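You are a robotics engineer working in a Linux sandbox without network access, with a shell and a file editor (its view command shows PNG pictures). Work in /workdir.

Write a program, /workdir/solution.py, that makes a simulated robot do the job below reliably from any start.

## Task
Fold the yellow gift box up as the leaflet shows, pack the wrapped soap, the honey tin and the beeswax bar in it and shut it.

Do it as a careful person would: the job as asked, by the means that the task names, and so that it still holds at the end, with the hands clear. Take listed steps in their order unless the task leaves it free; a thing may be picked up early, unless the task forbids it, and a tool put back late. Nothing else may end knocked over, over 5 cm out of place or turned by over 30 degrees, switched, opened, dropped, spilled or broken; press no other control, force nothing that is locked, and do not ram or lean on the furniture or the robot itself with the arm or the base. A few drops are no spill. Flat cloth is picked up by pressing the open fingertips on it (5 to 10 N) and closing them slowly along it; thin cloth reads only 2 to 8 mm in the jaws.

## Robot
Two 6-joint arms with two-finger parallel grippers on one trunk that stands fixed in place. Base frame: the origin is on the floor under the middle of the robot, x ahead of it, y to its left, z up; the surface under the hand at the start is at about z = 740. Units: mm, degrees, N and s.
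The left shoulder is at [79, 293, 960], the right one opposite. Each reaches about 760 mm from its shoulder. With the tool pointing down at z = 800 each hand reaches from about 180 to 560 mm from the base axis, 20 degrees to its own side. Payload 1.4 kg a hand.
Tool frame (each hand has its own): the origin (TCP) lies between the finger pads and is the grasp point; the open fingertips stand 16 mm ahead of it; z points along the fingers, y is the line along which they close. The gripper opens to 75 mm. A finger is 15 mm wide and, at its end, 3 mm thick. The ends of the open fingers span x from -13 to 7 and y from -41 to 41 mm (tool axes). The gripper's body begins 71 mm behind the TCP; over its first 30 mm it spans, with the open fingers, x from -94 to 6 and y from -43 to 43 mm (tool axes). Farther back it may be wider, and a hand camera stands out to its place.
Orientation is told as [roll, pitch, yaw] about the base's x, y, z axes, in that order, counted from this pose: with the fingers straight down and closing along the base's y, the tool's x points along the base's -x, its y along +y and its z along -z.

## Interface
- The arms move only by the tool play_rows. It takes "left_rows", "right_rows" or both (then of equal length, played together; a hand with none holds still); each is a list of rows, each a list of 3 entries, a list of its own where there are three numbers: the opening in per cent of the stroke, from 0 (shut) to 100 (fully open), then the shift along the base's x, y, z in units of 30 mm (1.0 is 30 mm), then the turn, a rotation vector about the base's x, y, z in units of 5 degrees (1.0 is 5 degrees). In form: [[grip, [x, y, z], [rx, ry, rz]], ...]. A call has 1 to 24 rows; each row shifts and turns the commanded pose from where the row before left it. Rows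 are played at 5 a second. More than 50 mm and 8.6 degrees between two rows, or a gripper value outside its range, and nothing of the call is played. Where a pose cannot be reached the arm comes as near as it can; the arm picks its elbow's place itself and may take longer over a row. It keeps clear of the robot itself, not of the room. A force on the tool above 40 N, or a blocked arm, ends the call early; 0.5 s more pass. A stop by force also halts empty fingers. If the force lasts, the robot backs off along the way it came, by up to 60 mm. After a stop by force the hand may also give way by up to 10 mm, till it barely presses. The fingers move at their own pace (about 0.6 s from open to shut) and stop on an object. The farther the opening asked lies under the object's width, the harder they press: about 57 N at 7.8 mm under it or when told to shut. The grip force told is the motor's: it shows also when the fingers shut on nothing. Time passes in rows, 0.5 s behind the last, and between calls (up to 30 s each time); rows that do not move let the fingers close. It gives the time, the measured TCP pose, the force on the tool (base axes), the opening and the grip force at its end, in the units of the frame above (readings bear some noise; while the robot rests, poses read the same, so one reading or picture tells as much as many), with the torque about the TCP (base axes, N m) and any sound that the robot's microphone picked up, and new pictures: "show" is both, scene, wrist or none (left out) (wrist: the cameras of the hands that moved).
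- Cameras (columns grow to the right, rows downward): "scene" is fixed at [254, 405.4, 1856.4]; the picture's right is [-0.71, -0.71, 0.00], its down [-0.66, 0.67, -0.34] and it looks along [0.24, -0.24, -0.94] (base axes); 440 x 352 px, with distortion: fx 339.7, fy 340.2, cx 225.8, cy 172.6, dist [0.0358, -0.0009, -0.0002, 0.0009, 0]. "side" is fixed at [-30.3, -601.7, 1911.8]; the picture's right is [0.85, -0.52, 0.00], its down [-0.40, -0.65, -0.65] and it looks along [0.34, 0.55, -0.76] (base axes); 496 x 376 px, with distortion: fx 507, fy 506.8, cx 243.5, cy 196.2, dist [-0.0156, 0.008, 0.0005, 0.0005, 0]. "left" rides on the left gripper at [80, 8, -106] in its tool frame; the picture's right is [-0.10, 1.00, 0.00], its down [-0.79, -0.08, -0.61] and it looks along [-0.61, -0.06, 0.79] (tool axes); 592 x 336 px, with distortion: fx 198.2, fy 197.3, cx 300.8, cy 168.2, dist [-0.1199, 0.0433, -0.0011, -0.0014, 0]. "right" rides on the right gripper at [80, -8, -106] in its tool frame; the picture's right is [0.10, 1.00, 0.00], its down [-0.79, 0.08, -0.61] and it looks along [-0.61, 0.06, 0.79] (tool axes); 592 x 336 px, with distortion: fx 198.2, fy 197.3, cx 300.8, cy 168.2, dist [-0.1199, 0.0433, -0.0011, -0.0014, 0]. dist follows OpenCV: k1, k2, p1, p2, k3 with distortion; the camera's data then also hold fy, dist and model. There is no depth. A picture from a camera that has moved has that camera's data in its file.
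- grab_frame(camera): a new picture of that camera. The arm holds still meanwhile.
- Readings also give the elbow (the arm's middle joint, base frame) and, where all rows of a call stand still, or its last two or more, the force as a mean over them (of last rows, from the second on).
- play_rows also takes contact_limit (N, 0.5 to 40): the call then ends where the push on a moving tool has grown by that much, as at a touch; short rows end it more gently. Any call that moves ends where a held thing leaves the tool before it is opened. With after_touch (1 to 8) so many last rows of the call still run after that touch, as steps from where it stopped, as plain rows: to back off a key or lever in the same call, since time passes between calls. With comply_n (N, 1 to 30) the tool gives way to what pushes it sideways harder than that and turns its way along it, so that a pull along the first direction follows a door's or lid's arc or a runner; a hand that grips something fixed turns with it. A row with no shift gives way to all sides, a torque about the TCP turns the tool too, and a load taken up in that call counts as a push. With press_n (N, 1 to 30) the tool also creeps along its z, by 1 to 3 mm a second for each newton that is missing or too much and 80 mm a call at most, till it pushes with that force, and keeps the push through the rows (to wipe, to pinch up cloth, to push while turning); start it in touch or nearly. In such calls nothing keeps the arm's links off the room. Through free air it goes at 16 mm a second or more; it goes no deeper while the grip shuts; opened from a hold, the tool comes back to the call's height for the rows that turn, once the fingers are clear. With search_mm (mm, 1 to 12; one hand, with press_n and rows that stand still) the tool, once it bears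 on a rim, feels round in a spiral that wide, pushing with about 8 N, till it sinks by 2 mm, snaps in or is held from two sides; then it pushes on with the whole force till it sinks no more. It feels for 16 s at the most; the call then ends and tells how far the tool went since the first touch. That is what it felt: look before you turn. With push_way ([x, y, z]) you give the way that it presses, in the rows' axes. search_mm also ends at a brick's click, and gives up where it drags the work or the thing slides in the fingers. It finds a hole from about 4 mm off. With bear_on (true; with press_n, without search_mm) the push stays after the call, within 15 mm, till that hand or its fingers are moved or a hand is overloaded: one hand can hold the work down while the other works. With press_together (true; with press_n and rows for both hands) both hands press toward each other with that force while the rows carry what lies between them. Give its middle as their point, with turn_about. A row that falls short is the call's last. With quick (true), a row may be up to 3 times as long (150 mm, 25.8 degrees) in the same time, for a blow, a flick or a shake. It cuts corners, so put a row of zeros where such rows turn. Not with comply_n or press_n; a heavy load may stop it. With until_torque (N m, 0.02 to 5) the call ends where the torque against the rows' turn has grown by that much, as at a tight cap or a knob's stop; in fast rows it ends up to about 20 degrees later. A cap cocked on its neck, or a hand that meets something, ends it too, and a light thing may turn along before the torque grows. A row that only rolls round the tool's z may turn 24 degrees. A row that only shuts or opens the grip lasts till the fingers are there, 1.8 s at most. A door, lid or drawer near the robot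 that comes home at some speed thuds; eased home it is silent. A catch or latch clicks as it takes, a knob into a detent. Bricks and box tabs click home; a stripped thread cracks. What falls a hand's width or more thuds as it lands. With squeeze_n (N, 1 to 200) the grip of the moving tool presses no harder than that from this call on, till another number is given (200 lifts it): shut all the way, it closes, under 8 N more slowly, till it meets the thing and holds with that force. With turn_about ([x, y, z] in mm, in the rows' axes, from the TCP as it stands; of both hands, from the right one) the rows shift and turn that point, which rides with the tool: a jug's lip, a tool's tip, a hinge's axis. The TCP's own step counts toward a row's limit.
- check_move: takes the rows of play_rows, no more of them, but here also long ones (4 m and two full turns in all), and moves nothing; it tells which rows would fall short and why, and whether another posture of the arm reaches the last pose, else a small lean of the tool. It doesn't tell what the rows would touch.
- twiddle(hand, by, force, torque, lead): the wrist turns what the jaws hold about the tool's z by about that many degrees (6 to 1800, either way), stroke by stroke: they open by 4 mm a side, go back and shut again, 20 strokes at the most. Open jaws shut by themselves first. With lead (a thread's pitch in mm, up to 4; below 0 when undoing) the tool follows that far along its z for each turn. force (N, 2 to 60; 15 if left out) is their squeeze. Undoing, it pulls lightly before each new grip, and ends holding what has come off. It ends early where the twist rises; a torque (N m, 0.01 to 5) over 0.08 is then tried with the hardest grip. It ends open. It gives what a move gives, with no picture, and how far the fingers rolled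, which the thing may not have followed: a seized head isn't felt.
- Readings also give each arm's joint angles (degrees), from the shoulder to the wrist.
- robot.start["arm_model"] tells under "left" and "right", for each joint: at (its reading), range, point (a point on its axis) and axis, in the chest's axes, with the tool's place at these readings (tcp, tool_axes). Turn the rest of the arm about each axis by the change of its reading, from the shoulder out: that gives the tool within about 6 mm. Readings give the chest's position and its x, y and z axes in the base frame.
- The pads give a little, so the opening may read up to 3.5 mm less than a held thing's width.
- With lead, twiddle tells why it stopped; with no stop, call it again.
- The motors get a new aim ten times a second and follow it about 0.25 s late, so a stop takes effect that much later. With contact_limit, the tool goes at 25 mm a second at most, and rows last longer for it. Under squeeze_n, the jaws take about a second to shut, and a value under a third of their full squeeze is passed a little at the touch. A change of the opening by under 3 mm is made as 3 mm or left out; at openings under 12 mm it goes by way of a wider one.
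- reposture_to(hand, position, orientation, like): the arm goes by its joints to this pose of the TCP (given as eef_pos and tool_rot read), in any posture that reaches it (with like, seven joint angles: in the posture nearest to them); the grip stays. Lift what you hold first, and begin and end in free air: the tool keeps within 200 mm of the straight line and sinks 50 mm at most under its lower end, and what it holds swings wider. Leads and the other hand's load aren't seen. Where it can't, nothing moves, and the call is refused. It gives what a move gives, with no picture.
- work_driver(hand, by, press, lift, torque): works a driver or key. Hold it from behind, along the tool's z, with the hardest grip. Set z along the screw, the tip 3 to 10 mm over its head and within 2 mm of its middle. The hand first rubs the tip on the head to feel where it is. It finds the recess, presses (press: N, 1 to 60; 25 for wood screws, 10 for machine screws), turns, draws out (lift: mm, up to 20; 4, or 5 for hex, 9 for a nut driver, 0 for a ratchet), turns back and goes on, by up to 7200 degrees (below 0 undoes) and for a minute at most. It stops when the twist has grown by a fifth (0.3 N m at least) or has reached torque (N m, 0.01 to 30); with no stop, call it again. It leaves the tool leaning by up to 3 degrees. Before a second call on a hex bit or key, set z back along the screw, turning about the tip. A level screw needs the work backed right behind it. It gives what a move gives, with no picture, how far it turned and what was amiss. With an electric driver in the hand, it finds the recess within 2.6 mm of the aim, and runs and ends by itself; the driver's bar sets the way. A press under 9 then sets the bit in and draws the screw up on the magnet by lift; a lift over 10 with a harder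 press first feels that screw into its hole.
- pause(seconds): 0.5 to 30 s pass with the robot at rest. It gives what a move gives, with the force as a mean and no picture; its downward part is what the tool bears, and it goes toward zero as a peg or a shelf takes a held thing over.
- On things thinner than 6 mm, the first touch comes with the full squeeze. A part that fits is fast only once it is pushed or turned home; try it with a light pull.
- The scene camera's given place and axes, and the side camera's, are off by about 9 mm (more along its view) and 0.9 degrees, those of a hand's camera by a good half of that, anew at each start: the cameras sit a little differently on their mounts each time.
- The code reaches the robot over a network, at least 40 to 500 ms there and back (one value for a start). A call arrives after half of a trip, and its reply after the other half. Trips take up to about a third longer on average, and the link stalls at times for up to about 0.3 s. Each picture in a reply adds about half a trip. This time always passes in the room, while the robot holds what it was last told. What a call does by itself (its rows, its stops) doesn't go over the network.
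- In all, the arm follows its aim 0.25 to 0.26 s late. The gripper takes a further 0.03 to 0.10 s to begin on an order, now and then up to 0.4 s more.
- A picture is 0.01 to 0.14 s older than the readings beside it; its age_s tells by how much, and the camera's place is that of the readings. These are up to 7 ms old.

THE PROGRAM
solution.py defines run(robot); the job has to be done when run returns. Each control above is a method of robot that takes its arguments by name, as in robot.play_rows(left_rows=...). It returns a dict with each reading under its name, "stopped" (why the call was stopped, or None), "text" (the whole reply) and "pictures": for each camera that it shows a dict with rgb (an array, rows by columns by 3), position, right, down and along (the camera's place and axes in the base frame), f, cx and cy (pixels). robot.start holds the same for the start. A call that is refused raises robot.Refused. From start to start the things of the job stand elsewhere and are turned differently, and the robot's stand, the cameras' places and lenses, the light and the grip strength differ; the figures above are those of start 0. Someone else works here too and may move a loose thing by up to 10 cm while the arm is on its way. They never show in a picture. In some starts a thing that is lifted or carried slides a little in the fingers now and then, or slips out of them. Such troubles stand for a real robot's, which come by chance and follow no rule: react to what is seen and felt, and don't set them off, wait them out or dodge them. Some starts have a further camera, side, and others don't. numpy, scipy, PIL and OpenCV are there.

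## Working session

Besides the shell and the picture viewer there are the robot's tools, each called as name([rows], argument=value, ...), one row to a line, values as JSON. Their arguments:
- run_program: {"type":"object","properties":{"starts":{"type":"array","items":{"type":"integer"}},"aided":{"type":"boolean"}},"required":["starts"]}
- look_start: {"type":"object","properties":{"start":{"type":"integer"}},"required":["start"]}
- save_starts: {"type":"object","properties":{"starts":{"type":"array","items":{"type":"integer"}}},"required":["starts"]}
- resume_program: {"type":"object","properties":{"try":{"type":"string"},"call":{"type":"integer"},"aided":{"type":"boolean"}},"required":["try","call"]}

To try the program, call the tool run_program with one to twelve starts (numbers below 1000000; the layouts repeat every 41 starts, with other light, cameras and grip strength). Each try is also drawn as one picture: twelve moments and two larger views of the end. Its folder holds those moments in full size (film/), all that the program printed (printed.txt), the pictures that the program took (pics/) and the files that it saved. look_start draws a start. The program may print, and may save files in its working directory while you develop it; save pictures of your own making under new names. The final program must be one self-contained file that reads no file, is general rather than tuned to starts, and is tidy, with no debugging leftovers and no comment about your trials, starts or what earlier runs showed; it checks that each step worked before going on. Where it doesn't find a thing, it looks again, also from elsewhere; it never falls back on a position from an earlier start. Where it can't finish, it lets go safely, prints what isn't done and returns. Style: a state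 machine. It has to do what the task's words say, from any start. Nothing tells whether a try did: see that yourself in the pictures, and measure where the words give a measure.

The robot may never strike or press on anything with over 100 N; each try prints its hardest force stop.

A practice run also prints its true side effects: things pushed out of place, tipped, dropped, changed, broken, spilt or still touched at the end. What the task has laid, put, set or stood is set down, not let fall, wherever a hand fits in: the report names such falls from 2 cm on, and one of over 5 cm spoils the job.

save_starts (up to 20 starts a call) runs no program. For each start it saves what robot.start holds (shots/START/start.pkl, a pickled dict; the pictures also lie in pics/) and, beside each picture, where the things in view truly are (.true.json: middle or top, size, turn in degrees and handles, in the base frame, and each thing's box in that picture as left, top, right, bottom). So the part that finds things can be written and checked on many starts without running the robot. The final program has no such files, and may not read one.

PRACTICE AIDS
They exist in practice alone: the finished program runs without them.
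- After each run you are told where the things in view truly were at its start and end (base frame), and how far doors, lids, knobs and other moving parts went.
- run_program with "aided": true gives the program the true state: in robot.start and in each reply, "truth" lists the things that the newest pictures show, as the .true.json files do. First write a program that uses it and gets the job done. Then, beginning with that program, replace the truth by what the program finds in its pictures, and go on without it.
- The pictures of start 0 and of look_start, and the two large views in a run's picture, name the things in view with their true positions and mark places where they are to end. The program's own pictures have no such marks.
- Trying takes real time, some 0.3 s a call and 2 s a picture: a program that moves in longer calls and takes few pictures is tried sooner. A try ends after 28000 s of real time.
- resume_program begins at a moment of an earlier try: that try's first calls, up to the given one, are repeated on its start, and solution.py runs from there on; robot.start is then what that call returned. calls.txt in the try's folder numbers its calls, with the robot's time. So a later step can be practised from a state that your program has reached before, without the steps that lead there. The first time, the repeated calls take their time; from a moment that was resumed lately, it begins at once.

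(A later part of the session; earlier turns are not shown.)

```bash
cd /workdir && cat src/c_motion.py
```

```text
# ------------------------------------------------------------------------------------- motion

FULL_SQUEEZE = 200
MOST_GIVE = 100     # an arm that is aimed much farther beyond a contact counts as blocked
FLIP = vec(1, -1, 1)


@dataclass(frozen=True, eq=False)
class Move:
    """A goal for a hand: its `tip` at `point`, with these axes, pushing with `force`."""
    point: np.ndarray
    axes: np.ndarray
    gap: float
    force: np.ndarray
    tip: np.ndarray
    squeeze: float = FULL_SQUEEZE
    stride: float = 22      # mm a row
    stage: str = "start"    # the part of its path that the move belongs to
    trim: float = None      # the hand is corrected if it ends farther off than this
    relax: bool = False     # corrections made under load are dropped
    dwell: float = 0
    expect: tuple = None    # the range in which the opening has to end
    within: float = None    # how near the tip has to come

    def then(self, point=None, axes=None, **changes):
        once = dict(trim=None, relax=False, dwell=0, expect=None, within=None)
        return replace(self, point=self.point if point is None else np.asarray(point, float),
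                       axes=self.axes if axes is None else axes, **{**once, **changes})

    def moved(self, axes, shift):
        return replace(self, point=axes @ self.point + shift, axes=axes @ self.axes, force=axes @ self.force)

    def turned(self, vector, centre):
        turn = rot(vector)
        return self.then(turn @ (self.point - centre) + centre, turn @ self.axes)

    def mirrored(self):
        return replace(self, point=self.point * FLIP, axes=self.axes * np.outer(FLIP, FLIP),
                       force=self.force * FLIP, tip=self.tip * FLIP)


class Path(list):
    """Moves in a row; each takes from the one before what it does not change."""

    @classmethod
    def start(cls, point, axes, gap, tip=TIP):
        return cls([Move(np.asarray(point, float), axes, gap, 0 * Z, tip)])

    def to(self, point=None, axes=None, **changes):
        self.append(self[-1].then(point, axes, **changes))
        return self

    def back(self, distance):
        return self.to(self[-1].point - distance * self[-1].axes[:, 2])

    def stage(self, *names):
        return Path(move for move in self if move.stage in names)

    def on(self, side):
        """A path that was written for the left hand, for the hand of this side."""
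        return self if side == LEFT else Path(move.mirrored() for move in self)


def joints_at(belief, side, move, places):
    """The joint angles of a move at one or many places of its frame, with the force's share."""
    axes, origin = table_frame(places)
    point, tool = axes @ move.point + origin, axes @ move.axes
    q = belief.joints_for(side, point - tool @ move.tip, tool)
    if move.force.any():
        arm = Posture(side, q)
        give = np.degrees(arm.torques(point, axes @ move.force) / STIFFNESS)
        q = q + give * np.minimum(1, MOST_GIVE / norm(Posture(side, q + give).tcp - arm.tcp))[..., None]
    return q


ON_TABLE = vec(0, 0, 0)


class Arm:
    """What an arm has been told. Its goal is kept in the frame ON_TABLE."""

    def __init__(self, side, readings):
        self.side, self.name = side, HAND[side]
        self.gap, self.squeeze = min(readings[self.name + "_finger_gap"], STROKE), FULL_SQUEEZE
        self.goal = None
        self.restart(read_joints(readings, side))

    def restart(self, q):
        self.aim, self.sent, self.lead, self.trim = q, q, np.zeros(6), np.zeros(6)

    def command(self, aim):
        """The joint angles to send for an aim: friction is led by as much as it holds back."""
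        self.lead = np.clip(self.lead + (aim - self.aim) / 0.2, -1, 1)
        self.aim = aim
        return np.clip(aim + FRICTION * self.lead, LOWEST + 0.1, HIGHEST - 0.1)

    def shifts(self, postures):
        """Shift and turn of the tool from each posture to the next, from the last one sent."""
        tool = Posture(self.side, np.vstack([self.sent, postures]))
        turns = [rotvec(b @ a.T) for a, b in zip(tool.axes, tool.axes[1:])]
        return np.diff(tool.tcp, axis=0), np.array(turns)


class Rig:
    """Moves the arms. Forces are made by aiming beyond the contact as far as the joints yield."""

    def __init__(self, robot, belief):
        self.robot, self.belief, self.readings = robot, belief, robot.start
        self.arms = {side: Arm(side, robot.start) for side in HAND}
        self.fixed_cameras = [name for name in ("scene", "side") if name in robot.start["pictures"]]
        self.clicks = 0

    def call(self, control, **arguments):
        try:
            reply = getattr(self.robot, control)(**arguments)
        except self.robot.Refused as refusal:
            raise Trouble(f"{control} was refused: {refusal}") from None
        self.readings = {**self.readings, **reply}
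        self.clicks += any("heard" in line and "click" in line for line in reply["text"].splitlines())
        return reply

    def view(self, name):
        return View(name, self.call("grab_frame", camera=name)["pictures"][name], self.readings)

    def gap(self, side):
        return self.readings[HAND[side] + "_finger_gap"]

    def joints(self, side):
        return read_joints(self.readings, side)

    def measured(self, side, tip=TIP):
        """Where a hand really is, as a move in the frame ON_TABLE."""
        arm = self.belief.true_posture(side, self.joints(side))
        return Move(arm.tcp + arm.axes @ tip - TABLE * Z, arm.axes, self.arms[side].gap, 0 * Z, tip,
                    self.arms[side].squeeze)

    def goal(self, side, place):
        """A hand's present goal in the frame at this place."""
        axes, origin = table_frame(place)
        return self.arms[side].goal.then(stride=22).moved(axes.T, axes.T @ (TABLE * Z - origin))

    def play(self, tracks, **options):
        """Plays each hand's (joint angles, opening) pairs, split where one row would be too long."""
        arms = [self.arms[side] for side in tracks]
        postures = [np.array([arm.command(q) for q, _ in tracks[arm.side]]) for arm in arms]
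        lengths = [np.maximum(norm(shifts) / 47, norm(turns) / 8.2)
                   for shifts, turns in (arm.shifts(qs) for arm, qs in zip(arms, postures))]
        parts = np.floor(np.max(lengths, 0)).astype(int) + 1
        rows, sent = {}, {}
        for arm, qs in zip(arms, postures):
            before = np.vstack([arm.sent, qs[:-1]])
            sent[arm] = np.vstack([np.linspace(a, b, n + 1)[1:] for a, b, n in zip(before, qs, parts)])
            gaps = np.repeat([gap for _, gap in tracks[arm.side]], parts)
            rows[arm] = [[float(np.clip(100 * gap / STROKE, 0, 100)), (shift / 30).round(5).tolist(),
                          (turn / 5).round(5).tolist()] for gap, shift, turn in zip(gaps, *arm.shifts(sent[arm]))]
        for first in range(0, parts.sum(), 24):
            reply = self.call("play_rows", **{arm.name + "_rows": rows[arm][first:first + 24] for arm in arms},
                              **options)
            for arm in arms:
                arm.sent, arm.gap = sent[arm][:first + 24][-1], rows[arm][:first + 24][-1][0] * STROKE / 100
            if reply["stopped"] or "out of reach" in reply["text"]:
                for arm in self.arms.values() if reply["stopped"] else arms:
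                    arm.restart(self.joints(arm.side))
                    arm.goal = self.measured(arm.side)
                raise Trouble(f"a move was cut short: {reply['stopped'] or 'out of reach'}")

    def between(self, arm, move, count):
        """The joint angles on a straight way from an arm's goal to the next."""
        old, track = arm.goal, []
        for share in np.arange(1, count + 1) / count:
            mixed = {key: getattr(old, key) * (1 - share) + getattr(move, key) * share
                     for key in ("point", "force", "tip")}
            q = joints_at(self.belief, arm.side, replace(move, axes=blend(old.axes, move.axes, share), **mixed),
                          ON_TABLE)
            if leeway(arm.side, q) < -3:
                raise Trouble(f"the {arm.name} hand cannot reach that far")
            track.append((q + arm.trim * (1 - share * move.relax), move.gap))
        arm.goal, arm.trim = move, arm.trim * (not move.relax)
        return track

    def correct(self, arm):
        """Aims again for what the arm has fallen short of its goal."""
        for _ in range(1 if arm.goal.trim > 2 else 2):
            if norm(self.measured(arm.side, arm.goal.tip).point - arm.goal.point) < arm.goal.trim:
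                return
            wanted = joints_at(self.belief, arm.side, arm.goal.then(force=0 * Z), ON_TABLE)
            arm.trim = arm.trim + np.clip(0.8 * (wanted - self.joints(arm.side)), -5, 5)
            self.play({arm.side: self.between(arm, replace(arm.goal, relax=False), 1)})

    def follow(self, paths, place):
        """Takes one hand, or both in step, along paths that are given in the frame at this place."""
        axes, origin = table_frame(place)
        arms = [self.arms[side] for side in paths]
        tracks, options = {side: [] for side in paths}, {}

        def flush():
            if tracks[arms[0].side]:
                self.play(tracks, **options)
            for track in (*tracks.values(), options):
                track.clear()

        def rest(count):
            for track in tracks.values():
                track += track[-1:] * count

        for moves in zip(*paths.values()):
            moves = [move.moved(axes, origin - TABLE * Z) for move in moves]
            first, move = arms[0], moves[0]
            if len(arms) == 1 and move.squeeze != first.squeeze:
                flush()
                options["squeeze_n"] = first.squeeze = move.squeeze
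            if move.gap != first.goal.gap:
                rest(1)
            count = max(rows_between(arm.goal, goal) for arm, goal in zip(arms, moves))
            for arm, goal in zip(arms, moves):
                tracks[arm.side] += self.between(arm, goal, count)
            if move.trim:
                flush()
                self.correct(first)
            if move.dwell > 1 or (move.dwell and move.trim):
                flush()
                self.call("pause", seconds=max(move.dwell, 0.5))
            else:
                rest(round(5 * move.dwell))
            if move.expect or move.within:
                flush()
                self.verify(first)
        flush()

    def verify(self, arm):
        goal, gap = arm.goal, self.gap(arm.side)
        if goal.expect and not goal.expect[0] <= gap <= goal.expect[1]:
            raise Trouble(f"the {arm.name} fingers are {gap:.1f} mm apart, not {goal.expect[0]} to {goal.expect[1]}")
        miss = norm(self.measured(arm.side, goal.tip).point - goal.point)
        if goal.within and miss > goal.within:
            raise Trouble(f"the {arm.name} hand has stopped {miss:.0f} mm short")

    def swing(self, side, route, gap):
        """Moves an arm by its joints through the postures of a route in free air."""
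        arm, track = self.arms[side], []
        for a, b in zip([arm.aim, *route], route):
            shifts, turns = arm.shifts(np.linspace(a, b, 9))
            count = math.ceil(8 * max(norm(shifts[1:]).max() / 42, norm(turns[1:]).max() / 7.5, 0.01))
            track += list(np.linspace(a, b, count + 1)[1:])
        track.insert(-1, 0.7 * track[-1] + 0.3 * [arm.aim, *track][-2])
        arm.trim = np.zeros(6)
        self.play({side: [(q, arm.gap if k < 0.4 * (len(track) - 1) else gap) for k, q in enumerate(track)]})
        tool = self.belief.true_posture(side, route[-1])
        arm.goal = Move(tool.tcp + tool.axes @ TIP - TABLE * Z, tool.axes, gap, 0 * Z, TIP, arm.squeeze)

    def resync(self, side):
        """In free air: makes the robot's commanded pose the one that the arm is at."""
        name, q = HAND[side], self.joints(side)
        self.call("reposture_to", hand=name, position=list(self.readings[name + "_eef_pos"]),
                  orientation=list(self.readings[name + "_tool_rot"]))
        self.arms[side].restart(q)
        self.arms[side].goal = self.measured(side)


def rows_between(old, new):
    shift = max(norm(new.point - old.point), norm(new.point - new.axes @ new.tip - old.point + old.axes @ old.tip))
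    turn = norm(rotvec(new.axes @ old.axes.T))
    return max(1, math.ceil(max(shift, 3.5 * turn) / new.stride - 0.05), math.ceil(norm(new.force - old.force) / 4))


# ----------------------------------------------------------------------------------- planning

@dataclass
class Task:
    """A path for one hand, and the move at which the other hand stays meanwhile."""
    side: int
    path: list
    partner: Move = None


def grid(step, *spans):
    """Places within these spans of x, y and yaw, so many millimetres and half as many degrees apart."""
    ranges = [np.arange(low, high + 1, step / share) for (low, high), share in zip(spans, (1, 1, 2))]
    return np.array(list(itertools.product(*ranges)))


PLACES, FINE_PLACES = (grid(step, (260, 560), (-40, 400), (-60, 60)) for step in (20, 10))
SHIFTS, NUDGES = (grid(10, (-40, 120), (-100, 100), (-turn, turn)) for turn in (0, 30))
FOOTING = np.array([(x, y, 0) for x in (-55, 55) for y in (-150, 150)], float)
FLAT_FOOTING = np.vstack([FOOTING, [(-135, -50, 0), (-135, 50, 0)]])


def apart(first, second):
    """The least distance between two sets of spheres."""
    (a, ra), (b, rb) = first, second
    squares = dot(a, a)[..., None] + dot(b, b)[..., None, :] - 2 * a @ np.swapaxes(b, -1, -2)
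    return (np.sqrt(np.maximum(squares, 0)) - ra[:, None] - rb).min((-2, -1))


class Planner:
    """Finds places for the box at which the arms can work, and free ways for the arms."""

    def __init__(self, belief):
        self.belief, self.solids, self.table_edge = belief, {}, 0.0
        self.random = np.random.default_rng(0)

    def set_solid(self, name, corners):
        self.solids[name] = np.unique(ConvexHull(corners).equations.round(4), axis=0)

    def clearance(self, points, radii=0.0, skip=()):
        """The least distance of spheres from the things that stand on the table."""
        least = np.full(points.shape[:-2], 200.0)
        for name, planes in self.solids.items():
            if name not in skip:
                least = np.minimum(least, ((points @ planes[:, :3].T + planes[:, 3]).max(-1) - radii).min(-1))
        return least

    def spheres(self, side, move, places):
        axes, origin = table_frame(places)
        tool = axes @ move.axes
        return Posture(side, inverse(side, axes @ move.point + origin - tool @ move.tip, tool)).spheres(move.gap)

    def leeway(self, side, move, places):
        moves = (move, move.then(force=0 * Z))[:1 + (norm(move.force) > 4)]
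        return np.min([leeway(side, joints_at(self.belief, side, move, places)) for move in moves], 0)

    def box_clearance(self, folds, places):
        return self.clearance(placed(places, np.vstack(panel_points(folds, "rim"))[::2]))

    def comfort(self, places, tasks, shapes, footing, keep=80, cost=0.0):
        """For each place, how much room the tasks have there less the cost; -inf without room."""
        score = np.where(placed(places, footing)[..., 0].min(-1) >= self.table_edge, 12.0, -np.inf)
        poses = [(task.side, move) for task in tasks for move in task.path]
        poses += [(-task.side, task.partner) for task in tasks if task.partner]
        alive = np.flatnonzero(score > 0)
        for side, move in poses[::5] + poses:
            score[alive] = np.minimum(score[alive], self.leeway(side, move, places[alive]))
            alive = alive[score[alive] > 1]
        room = np.min([self.box_clearance(folds, places[alive]) for folds in shapes] + [36 + 0 * alive], 0)
        best = np.argsort(-np.where(room > 6, (score - cost)[alive] + room / 4, -np.inf))[:keep]
        alive, room = alive[best], room[best]
        for task in tasks:
            partner = task.partner and self.spheres(-task.side, task.partner, places[alive])
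            if partner:
                room = np.minimum(room, self.clearance(*partner))
            for move in task.path:
                spheres = self.spheres(task.side, move, places[alive])
                room = np.minimum(room, self.clearance(*spheres))
                if partner:
                    room = np.minimum(room, apart(spheres, partner) - 6)
        result = np.full(len(places), -np.inf)
        result[alive] = np.where(room > 6, score[alive] + room / 4, -np.inf)
        return result - cost

    def comfort_here(self, tasks, shapes=(), footing=FOOTING):
        return self.comfort(self.belief.place[None], tasks, shapes, footing)[0]

    def carry_room(self, side, grip, legs):
        """Whether a hand can slide the box from place to place without touching anything."""
        way = np.vstack([np.linspace(a, b, 8) for a, b in zip(legs, legs[1:])])
        room = np.minimum(self.box_clearance(self.belief.folds, way), self.clearance(*self.spheres(side, grip, way)))
        return self.leeway(side, grip, way).min() > -1 and room.min() > min(room[0] - 3, 6)

    def station(self, side, grip, tasks, shapes, places, flat):
        """(score, places on the way): the best place for the tasks that this grip can slide the box to."""
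        here = self.belief.place
        places, footing = np.vstack([here, places]), FLAT_FOOTING if flat else FOOTING
        cost = norm((places - here) * (1, 1, 3 + 3 * flat)) / 60 + 3 * (np.arange(len(places)) > 0)
        scores = self.comfort(places, [Task(side, [grip]), *tasks], shapes, footing, cost=cost)
        for index in np.argsort(-scores)[:min(12, np.isfinite(scores).sum())]:
            goal = places[index]
            if index == 0:
                return scores[0], []
            shifts = [(0, 0, 0)] + [(x, y, 0) for x in (-60, 0, 60) for y in (-60, 0, 60)]
            for shift, turned in itertools.product(shifts, (0.5, 0, 1)):
                via = here + (goal - here) * (0.5, 0.5, turned) + shift
                on_table = placed(via, FOOTING)[:, 0].min() >= self.table_edge - 20
                if on_table and self.carry_room(side, grip, [here, via, goal]):
                    return scores[index], [via, goal]
        return -np.inf, None

    def route(self, side, start, goal, gap, other, load=0.0):
        """Postures that lead an arm from start to goal, clear of the box and of everything else."""
        card = cKDTree(placed(self.belief.place, np.vstack(panel_points(self.belief.folds, "cloud"))))

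        def shortfall(routes):
            legs = np.linspace(routes[:, :-1], routes[:, 1:], 9, axis=2).reshape(len(routes), -1, 6)
            arm = self.belief.true_posture(side, legs)
            centres, radii = arm.spheres(gap)
            hand = centres[..., 8:, :]
            room = np.min([(card.query(hand, distance_upper_bound=80)[0] - radii[8:]).min(-1),
                           (centres[..., 2] - radii).min(-1) - TABLE, self.clearance(centres, radii),
                           apart((centres, radii), other) - 20, 4 * leeway(side, legs) + 20], 0)
            if load:
                room = np.min([room, card.query(arm.tcp)[0] - load, self.clearance(arm.tcp[..., None, :], load),
                               arm.tcp[..., 2] - load - TABLE], 0)
            # Near its ends a route cannot have more room than the ends themselves.
            ends = [room[:, [k]] - 4 + 0.25 * norm(arm.tcp - arm.tcp[:, [k]]) for k in (0, -1)]
            return (np.minimum(np.minimum(*ends), 24) - room).max(1)

        def length(routes):
            return np.abs(np.diff(routes, axis=1)).max(2).sum(1)

        if shortfall(np.array([[start, goal]]))[0] <= 0:
            return [goal]
        heights = (40, 100, 180)
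        routes = [[start, lifted(start + a * (goal - start), up), lifted(goal + b * (start - goal), down), goal]
                  for up, down in itertools.product(heights, heights) for a, b in ((0, 0), (0.3, 0.3))]
        routes = np.array(routes)
        for attempt in range(6):
            missing = shortfall(routes)
            order = np.argsort(length(routes) + 40 * np.maximum(missing, 0))
            if missing[order[0]] <= 2 * attempt:
                return list(routes[order[0], 1:])
            parents = routes[np.resize(order[:5], 50)]
            parents[5:, 1:3] += self.random.normal(0, (10, 10, 14, 16, 16, 25), (45, 2, 6))
            routes = np.clip(parents, LOWEST, HIGHEST)
        raise Trouble(f"there is no free way for the {HAND[side]} arm")
```

```bash
cd /workdir && cat dev.py && cat tp.py && cat runs/059_start26/log.txt | cut -c1-260 | head -120
```

```text
# ================================================================ development harness
import pickle, time, traceback, sys
np.set_printoptions(precision=1, suppress=True, linewidth=220)
TN = {"front wall": "front", "back wall": "back", "lid": "lid", "tuck flap": "tuck"}
for _s in ("left ", "right "):
    TN.update({_s + a: _s + b for a, b in (("outer wall", "outer"), ("wall top", "top"), ("inner wall", "inner"),
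              ("front ear", "front ear"), ("back ear", "back ear"), ("lid wing", "wing"))})
SH = lambda n: {"front": "F", "back": "B", "lid": "Lid", "tuck": "Tk"}.get(n) or n[0].upper() + "".join(w[0] for w in n.split()[1:])
class Cap(BaseException): pass
class Spy:
    def __init__(s, robot):
        s.r, s.start, s.Refused, s.n, s.t = robot, robot.start, robot.Refused, 0, 0.0
        s.f, s.tr, s.recs, s.looks, s.T, s.TF, s.place, s.tilt, s.troubles = open("log.txt", "w"), open("trace.txt", "w"), [], [], {}, {}, None, 0, 0
        s.note("start", robot.start, {})
    def log(s, *a):
        for f in (s.f, s.tr): print("%3d %5.1f" % (s.n, s.t), *a, file=f, flush=True)
    def note(s, name, reply, k):
        s.t = reply.get("t", s.t); old = dict(s.TF); op = s.place
        for t in reply.get("truth") or []:
            s.T[t["name"]] = t; n = t["name"].replace("yellow gift box", "").strip()
            if n in TN: s.TF[TN[n]] = t["now"]
            if t["name"] == "yellow gift box": s.place, s.tilt = vec(*t["centre"][:2], (t["yaw"] + 180) % 180 - 90), t.get("tilt", 0)
        s.recs.append((s.n, name, k, {a: ({c: {x: y for x, y in p.items() if x != "rgb"} for c, p in b.items()} if a == "pictures" else b) for a, b in reply.items()}))
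        what = name[:5] + "".join(" %s%d" % (h[0].upper(), len(k[h + "_rows"])) for h in ("left", "right") if h + "_rows" in k) + " " + str(k.get("camera", k.get("squeeze_n", k.get("seconds", ""))))
        ch = " ".join("%s%.0f" % (SH(n), a) for n, a in s.TF.items() if abs(a - old.get(n, 0)) > 0.5)
        mv = " box%s t%s" % (s.place, s.tilt) if s.place is not None and (op is None or norm(s.place - op) > 0.5 or s.tilt) else ""
        extra = [l for l in reply["text"].splitlines() if "heard" in l or "reach" in l] if name != "start" else []
        if name != "grab_frame" or ch or mv:
            print("%3d %5.1f  %-14s g%.1f/%.1f %s%s %s" % (s.n, s.t, what, reply.get("left_finger_gap", -1), reply.get("right_finger_gap", -1), ch, mv, (reply["stopped"] or "") + " ".join(extra)), file=s.tr, flush=True)
    def __getattr__(s, name):
        def f(**k):
            if s.t > CAP: raise Cap("time cap")
            s.n += 1; reply = getattr(s.r, name)(**k); s.note(name, reply, k); return reply
        return f
    def versus(s, B, names=()):
        if s.place is None: return "place %s %s" % (B.place, " ".join("%s%.0f" % (SH(n), B.folds[n]) for n in names))
        F = B.folds
        return "dplace %s " % (B.place - s.place) + " ".join("%s %.0f/%.0f" % (SH(n), F[n], s.TF[n]) for n in s.TF if n in names or abs(F[n] - s.TF[n]) > 5)
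def wrap(cls, name, before=None, after=None):
    inner = getattr(cls, name)
    def f(self, *a, **k):
        if before: before(self, *a, **k)
        r = inner(self, *a, **k)
        if after: after(self, r, *a, **k)
        return r
    setattr(cls, name, f)
def _view(self, r, name): r.call = SPY.n
wrap(Rig, "view", after=_view)
def _prelook(self, sides=(), check=()):
    SPY.looks.append(dict(n=SPY.n, mean=self.belief.mean.copy(), cov=self.belief.cov.copy(), sides=list(sides), check=list(check)))
wrap(Job, "look", before=_prelook, after=lambda self, r, sides=(), check=(): SPY.log("  look", list(sides), SPY.versus(self.belief, check)))
_convincing = convincing
def convincing(*a):
    SPY.lastfit = a; return _convincing(*a)
def _fit(self, r, views):
    m = SPY.lastfit
    if not r or m[0] < 0.7 * m[1] or m[2] > 25: SPY.log("  fit", "ok" if r else "FAILED", [v.name for v in views], "%d/%d chi %.0f" % m)
wrap(Belief, "fit", after=_fit)
def _state(self, r):
    SPY.state = "%s %s" % (r[0].name, getattr(r[1], "name", r[1]) or "")
    SPY.log(SPY.state, "at", self.belief.place.round(), {HAND[k][0]: v for k, v in self.holds.items() if v} or "", "| true " + " ".join("%s%.0f" % (SH(n), a) for n, a in SPY.TF.items() if abs(a) > 2.5))
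    SPY.looks.append(dict(n=SPY.n, mean=self.belief.mean.copy(), cov=self.belief.cov.copy(), state=SPY.state))
    if r[0].name in STOP_AT: raise Cap("reached " + r[0].name)
wrap(Job, "next_state", after=_state)
def _recover(self):
    e = sys.exc_info()[1]
    if e is None: return
    SPY.troubles += 1; SPY.log("TROUBLE", e, [f.name for f in traceback.extract_tb(e.__traceback__)][1:])
    if SPY.troubles > TROUBLES: raise Cap("too many troubles")
wrap(Job, "recover", before=_recover)
wrap(Job, "begin", before=lambda self, side, op, *a: SPY.log("  begin", HAND[side], op.__name__, [x for x in a if np.isscalar(x)]))
wrap(Job, "carry", before=lambda self, side, legs: SPY.log("  carry", HAND[side], self.holds[side], np.array(legs).round().tolist()))
wrap(Job, "pick", before=lambda self, good, side, frame, *a: SPY.log("  pick", good.name, HAND[side], frame, a, "true", [SPY.T.get(good.name, {}).get(k) for k in ("centre", "yaw")]))
def _goods(self, r, views, goods=GOODS):
    tr = lambda n: vec(*SPY.T[n]["centre"][:2], SPY.T[n]["yaw"]) if n in SPY.T else 0
    if len(self.calibrated) == 2: SPY.log("  goods", [v.name for v in views], [(g.name[-4:], p.round(), (p - tr(g.name) + 90) % 180 - 90) for g, p in r.items()])
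wrap(Job, "note_goods", after=_goods)
def _room(self, r, views):
    tr = lambda n: vec(*SPY.T[n]["centre"][:2], SPY.T[n]["yaw"]) if n in SPY.T else None
    SPY.log("  room", SPY.versus(self.belief), "leaflet" in self.planner.solids, "edge %.0f" % self.planner.table_edge, "board", self.board, tr("goods board"), [(g.name[-4:], p - tr(g.name) if g.name in SPY.T else p) for g, p in self.spots.items()])
wrap(Job, "note_room", after=_room)
def run(robot):
    global SPY
    SPY = Spy(robot)
    try:
        job = SPY.job = Job(SPY)
        (EXPERIMENT or Job.run)(job)
    except Cap as cap: print("stopped:", cap)
    except Exception:
        traceback.print_exc(file=SPY.f); print(traceback.format_exc()[-600:])
    finally:
        print("t %.0f in %s" % (SPY.t, getattr(SPY, "state", ""))); SPY.f.flush()
        pickle.dump((SPY.recs, SPY.looks), open("record.pkl", "wb"))
from rec import *
def tips(name,n0,n1,sides=(1,-1),frame=None):
    R=Run(name)
    for n in range(n0,n1+1):
        _,c,a,r=R.recs[n]
        if c=='grab_frame': continue
        B=R.belief(n);rd=R.readings(n);ax,o=table_frame(B.place if frame is None else frame);pl,F=R.truth(n);_,F0=R.truth(n-1);s=''
        for side in sides:
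            h=HAND[side]
            if c=='play_rows' and h+'_rows' not in a: continue
            A=B.true_posture(side,read_joints(rd,side));tip=(A.tcp+A.axes@TIP-o)@ax;z=ax.T@A.axes[:,2];y=ax.T@A.axes[:,1]
            s+=' %s tip%s z%s y%s g%.1f F%s'%(h[0].upper(),tip,(z*100).round().astype(int),(y*100).round().astype(int),rd[h+'_finger_gap'],(vec(*rd[h+'_wrist_force'])@ax).round().astype(int))
        ch=' '.join('%s%.0f'%(SH(k),v) for k,v in F.items() if abs(v-F0[k])>.5)
        if s: print(n,c[:2],s,ch,'CLICK'*('click' in r['text']),'STOP'*bool(r['stopped']))
if __name__=='__main__':
    for a in sys.argv[1:]:
        p=a.split(':');print('==',a);tips(p[0] if '_' in p[0] else sorted(glob.glob('runs/*_start'+p[0]))[-1][5:],int(p[1]),int(p[2]),{'L':(1,),'R':(-1,)}.get(p[3] if len(p)>3 else '',(1,-1)))
  0   0.0 SURVEY  at [400. 200.   0.]  | true 
  4   6.1   room dplace [-1.7 12.8  0.1]  True edge 298 board [ 613.3 -112.2  108. ] [ 615. -131.  109.] [('soap', array([-2.3, 17.1,  1. ])), (' bar', array([-4.3, 17.2,  1.9])), (' tin', array([-1.4, -8.9, 44.7]))]
  4   6.1 CALIBRATE 1 at [477. 274. -30.]  | true 
 23  35.5 CALIBRATE -1 at [494. 265. -30.]  | true 
 45  65.8   goods ['scene', 'side', 'right'] [('soap', array([ 536., -160.,  105.]), array([ 4. , -0.6, -0.6])), (' bar', array([ 618., -132.,  112.]), array([ 2.8, -1.3, -1.2])), (' tin', array([ 706., -107.,   32.]), array([  5.2,  -4.6, -77.4]))]
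 45  65.8   room dplace [ 8.1 -2.3 -0.4]  True edge 306 board [ 620.  -127.8  108. ] [ 615. -131.  109.] [('soap', array([ 4. , -0.6, -0.6])), (' bar', array([ 2.8, -1.3, -1.2])), (' tin', array([  5.2,  -4.6, -77.4]))]
 45  65.8 CREASE_FRONT  at [487. 259. -30.]  | true 
 45  65.8   begin left crease_front [34, 1, -35, 20]
 48  74.1   look [1] dplace [ 8.2 -2.2 -0.4] 
 58 100.1 RAISE_FRONT  at [487. 259. -30.]  | true F13
 59 105.5   begin right press [33, 25, 16]
 62 110.5   look [-1] dplace [ 6.5 -2.5 -0.5] 
 63 114.1   begin left raise_front [25, 70, 35]
 66 115.2   look [1] dplace [ 6.6 -2.1 -0.6] 
 74 134.8   look [1] dplace [ 7.4 -2.1 -0.1] Rfe -3/-1 F 84/81 Lfe 72/-1
 74 134.8 RAISE_BACK  at [494. 256. -35.]  | true F81
 74 134.8   begin left grip_front [45, 0, -1]
 77 138.2   look [1] dplace [ 7.5 -2.1 -0.2] Lfe 72/-1
 79 143.2   carry left front [[467.0, 268.0, -33.0], [440.0, 280.0, -30.0]]
 81 146.4   begin right raise_back []
 84 148.5   look [-1] dplace [ 7.4 -2.9 -0.2] Lfe 72/-1
 88 157.7   begin left press [0, 140, 18]
 93 162.7   look [1] dplace [ 7.1 -2.  -0.8] B 13/4 Lfe 72/-1 Lid 0/6
102 184.6   look [-1] dplace [ 6.  -2.8 -0.5] B 67/68 Lfe 72/-1
102 184.6 FOLD_EARS -1 at [436. 283. -32.]  | true F81 B68 Rw5 Lid-5
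102 184.6   begin left grip_front [45, 0, -1]
105 188.5   look [1] dplace [ 6.2 -2.8 -0.6] Lfe 72/-1
107 193.4   carry left front [[448.0, 282.0, -21.0], [460.0, 280.0, -10.0]]
109 196.7   begin right fold_ear ['front']
112 199.9   look [-1] dplace [ 9.1 -2.  -0.3] Lfe 73/-1
121 212.6   look [-1] dplace [ 8.2 -1.8 -0.5] Rfe 75/81 Lfe 71/-1
121 212.6   begin right fold_ear ['back']
124 215.6   look [-1] dplace [ 8.  -1.9 -0.5] Rfe 75/81 Lfe 71/-1
133 228.2   look [-1] dplace [ 7.5 -1.9 -0.6] Rfe 75/81 Rbe 74/73 B 57/57 Lfe 71/-1
133 228.2 CREASE_FLAP -1 at [461. 283. -10.] {'l': 'front'} | true Rfe81 F89 Rbe73 B57 Rw5 Lid-10
133 228.2   begin right crease_flap []
136 231.8   look [-1] dplace [ 7.4 -1.7 -0.5] Rfe 75/81 Lfe 71/-1
149 253.0   look [-1] dplace [ 6.2 -1.5 -0.5] Rfe 75/83 Ro 35/35 Lfe 71/-1
149 253.0 FOLD_EARS 1 at [459. 283. -11.] {'l': 'front'} | true Rfe83 Ro35 F89 Rbe73 B57 Rw5 Lid-10
149 253.0   carry left front [[450.0, 272.0, -10.0], [440.0, 260.0, -10.0]]
154 263.4   begin right grip_front [50, -30, 1]
158 268.8   look [-1] dplace [ 5.3 -0.4 -1.5] Rfe 75/81 F 88/82 Lfe 72/-1
160 273.5   carry right front [[440.0, 210.0, 0.0], [440.0, 160.0, 10.0]]
163 279.1   begin left fold_ear ['back']
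166 282.2   look [1] dplace [ 5.6 -1.8 -1. ] Rfe 75/82 Ro 35/28 Lfe 72/-1
175 295.1   look [1] dplace [ 6.  -1.2 -0.2] Rfe 75/83 Rbe 79/73 B 57/57 Lfe 72/-1 Lbe 77/72
175 295.1 CREASE_FLAP 1 at [436. 159.  10.] {'r': 'front'} | true Rfe83 Ro28 F90 Rbe73 B57 Rw5 Lbe72 Lid-10
175 295.1   begin left crease_flap []
178 298.5   look [1] dplace [ 6.3 -1.8 -0.2] Rfe 75/83 Rbe 79/73 Lfe 72/-1 Lbe 77/72
191 319.5   fit ok ['scene', 'side', 'left'] 394/660 chi 26
191 319.5   look [1] dplace [ 5.6 -5.8 -1.4] Rfe 75/81 Ro 20/26 Lfe 72/-1 Lo 32/-2 Lt 2/34
191 319.5 ROLL_WALL -1 at [446. 147.   9.] {'r': 'front'} | true Rfe81 Ro26 F89 Rbe73 B57 Rw5 Lt34 Lbe72 Lid-10
191 319.5   begin left hold_back_ear []
194 323.6   look [1] dplace [ 5.5 -6.  -1.4] Rfe 75/81 Ro 20/26 Lfe 72/-1 Lo 32/-2 Lt 2/34
197 328.7   begin right roll_wall []
202 335.8   fit ok ['scene', 'right'] 285/344 chi 38
202 335.8   look [-1] dplace [ 6.8 -3.5 -1.3] Rfe 75/81 F 90/82 Lfe 72/-1 Lo 27/-2 Lt 2/34 Lbe 89/82 Lid -18/-11
226 397.0 TROUBLE the tab did not click ['roll_wall']
236 409.7   fit FAILED ['scene', 'side', 'left', 'right'] 507/625 chi 101
236 409.7   look [1, -1] dplace [ 5.  -1.5 -0.4] Rt 60/41 Ri 48/68 Ro 50/51 F 82/81 Rbe 86/73 B 66/67 Lfe -0/-1 Rw 6/5 Lo 8/-0 Lt 3/34 Li 22/-0 Lbe 73/72 Lid -10/-11 Tk 2/0 Lw -2/-1
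236 409.7 FOLD_EARS 1 at [395. 144.  14.]  | true Rfe81 Rt41 Ri68 Ro51 F81 Rbe73 B67 Rw5 Lt34 Lbe72 Lid-11
236 409.7   begin right grip_front [50, -30, 1]
239 419.8   look [-1] dplace [ 4.7 -1.3 -0.4] Rt 59/41 Ri 48/68 Rbe 87/73 Lo 8/-0 Lt 3/34 Li 22/-0
242 425.8   carry right front [[417.0, 142.0, 12.0], [440.0, 140.0, 10.0]]
245 430.1   begin left fold_ear ['front']
248 432.8   fit FAILED ['scene', 'left'] 223/356 chi 64
248 432.8 FOLD_EARS 1 at [422. 157.  15.] {'r': 'front'} | true Rfe108 Rt36 Ri80 Ro71 F92 Rbe79 B63 Rw5 Lt34 Lbe72 Lid-11
248 432.8   carry right front [[421.0, 158.0, 12.0], [420.0, 160.0, 10.0]]
252 439.9   begin left fold_ear ['front']
255 441.4   look [1] dplace [ 8.8 -1.7  0.3] Rfe 85/98 Rt 58/22 Ri 51/95 Ro 50/72 Rbe 88/80 Lo 6/0 Lt 3/34 Li 25/-0
264 454.2   fit FAILED ['scene', 'side', 'left'] 330/529 chi 111
264 454.2   look [1] dplace [ 6.9 -3.5  0.7] Rt 58/25 Ri 52/92 Ro 51/73 F 86/92 Rbe 89/80 Lfe 24/19 Lt 3/33 Li 26/-0
264 454.2 FOLD_EARS 1 at [455. 152.   4.] {'r': 'front'} | true Rfe89 Rt25 Ri92 Ro73 F92 Rbe80 B61 Lfe19 Rw5 Lt33 Lbe72 Lid-11
264 454.2   carry right front [[457.0, 156.0, 7.0], [460.0, 160.0, 10.0]]
267 460.4   begin left fold_ear ['front']
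270 461.7   look [1] dplace [ 7.7 -1.7  0.8] Rt 58/30 Ri 52/87 Ro 51/73 F 86/92 Rbe 90/80 Lfe 24/19 Lt 3/33 Li 27/-0
279 474.0   look [1] dplace [ 7.6 -2.2 -0.1] Rt 58/31 Ri 52/86 Ro 51/73 F 86/92 Rbe 90/80 Lfe 75/82 Lt 3/33 Li 28/-0
279 474.0 CREASE_FLAP 1 at [466. 158.  10.] {'r': 'front'} | true Rfe89 Rt31 Ri86 Ro73 F92 Rbe80 B60 Lfe82 Rw5 Lt33 Lbe72 Lid-11
279 474.0   begin left crease_flap []
282 477.3   look [1] dplace [ 7.5 -2.  -0.2] Rt 58/31 Ri 52/86 Ro 52/73 F 86/92 Rbe 90/80 Lfe 75/82 Lt 4/33 Li 28/-0
285 484.6 TROUBLE the left fingers are 0.0 mm apart, not 0.8 to 5 ['crease_flap', 'take_tipped', 'follow', 'follow', 'verify']
297 500.9   look [1, -1] dplace [ 5.9 -1.4 -0.6] Rt 58/39 Ri 52/68 Ro 50/51 F 87/82 Rbe 90/73 B 61/60 Lfe 75/82 Rw 3/5 Lo 1/-0 Lt 4/33 Li 31/-0 Lbe 77/72 Lid -12/-11 Tk 1/-0 Lw -5/-1
297 500.9 CREASE_FLAP 1 at [464. 159.   9.]  | true Rfe88 Rt39 Ri68 Ro51 F82 Rbe73 B60 Lfe82 Rw5 Lt33 Lbe72 Lid-11
297 500.9   begin right grip_front [50, -30, 1]
300 509.8   look [-1] dplace [ 5.7 -1.3 -0.6] Rt 57/39 Ri 53/68 Rbe 90/73 Lfe 75/82 Lt 4/33 Li 31/-0 Lbe 77/72
303 516.0   begin left crease_flap []
306 519.2   fit FAILED ['scene', 'left'] 355/371 chi 70
306 519.2   look [1] dplace [ 5.4 -1.8 -0.3] Rt 57/37 Ri 52/68 Rbe 90/73 Lfe 75/82 Lt 4/33 Li 31/-0 Lbe 77/72
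309 526.5 TROUBLE the left fingers are 0.0 mm apart, not 0.8 to 5 ['crease_flap', 'take_tipped', 'follow', 'follow', 'verify']
321 542.5   fit ok ['scene', 'side', 'left', 'right'] 716/756 chi 25
321 542.5   look [1, -1] dplace [ 5.3 -1.7 -0.5] Rt 57/38 Ri 52/66 Ro 45/46 F 87/82 Rbe 90/73 B 60/60 Lfe 90/82 Rw -1/5 Lo 4/-0 Lt 5/34 Li 28/0 Lbe 84/72 Lid -10/-11 Tk 1/-0 Lw -10/-1
321 542.5 CREASE_FLAP 1 at [481. 161.   9.]  | true Rfe90 Rt38 Ri66 Ro46 F82 Rbe73 B60 Lfe82 Rw5 Lt34 Lbe72 Lid-11
321 542.5   begin right grip_front [50, -30, 1]
324 551.4   look [-1] dplace [ 5.4 -1.7 -0.6] Rt 57/38 Ri 53/66 Rbe 89/73 Lfe 90/82 Lt 5/34 Li 28/0 Lbe 84/72 Lw -9/-1
327 557.3   begin left crease_flap []
330 560.4   look [1] dplace [ 0.8 -1.5 -0.7] Rfe 85/151 Rt 56/34 Ri 53/80 Ro 46/74 Rbe 90/81 Lfe 90/82 Lt 5/34 Li 28/0 Lbe 84/72 Lw -8/-1
333 567.4 TROUBLE the left fingers are 0.0 mm apart, not 0.8 to 5 ['crease_flap', 'take_tipped', 'follow', 'follow', 'verify']
```

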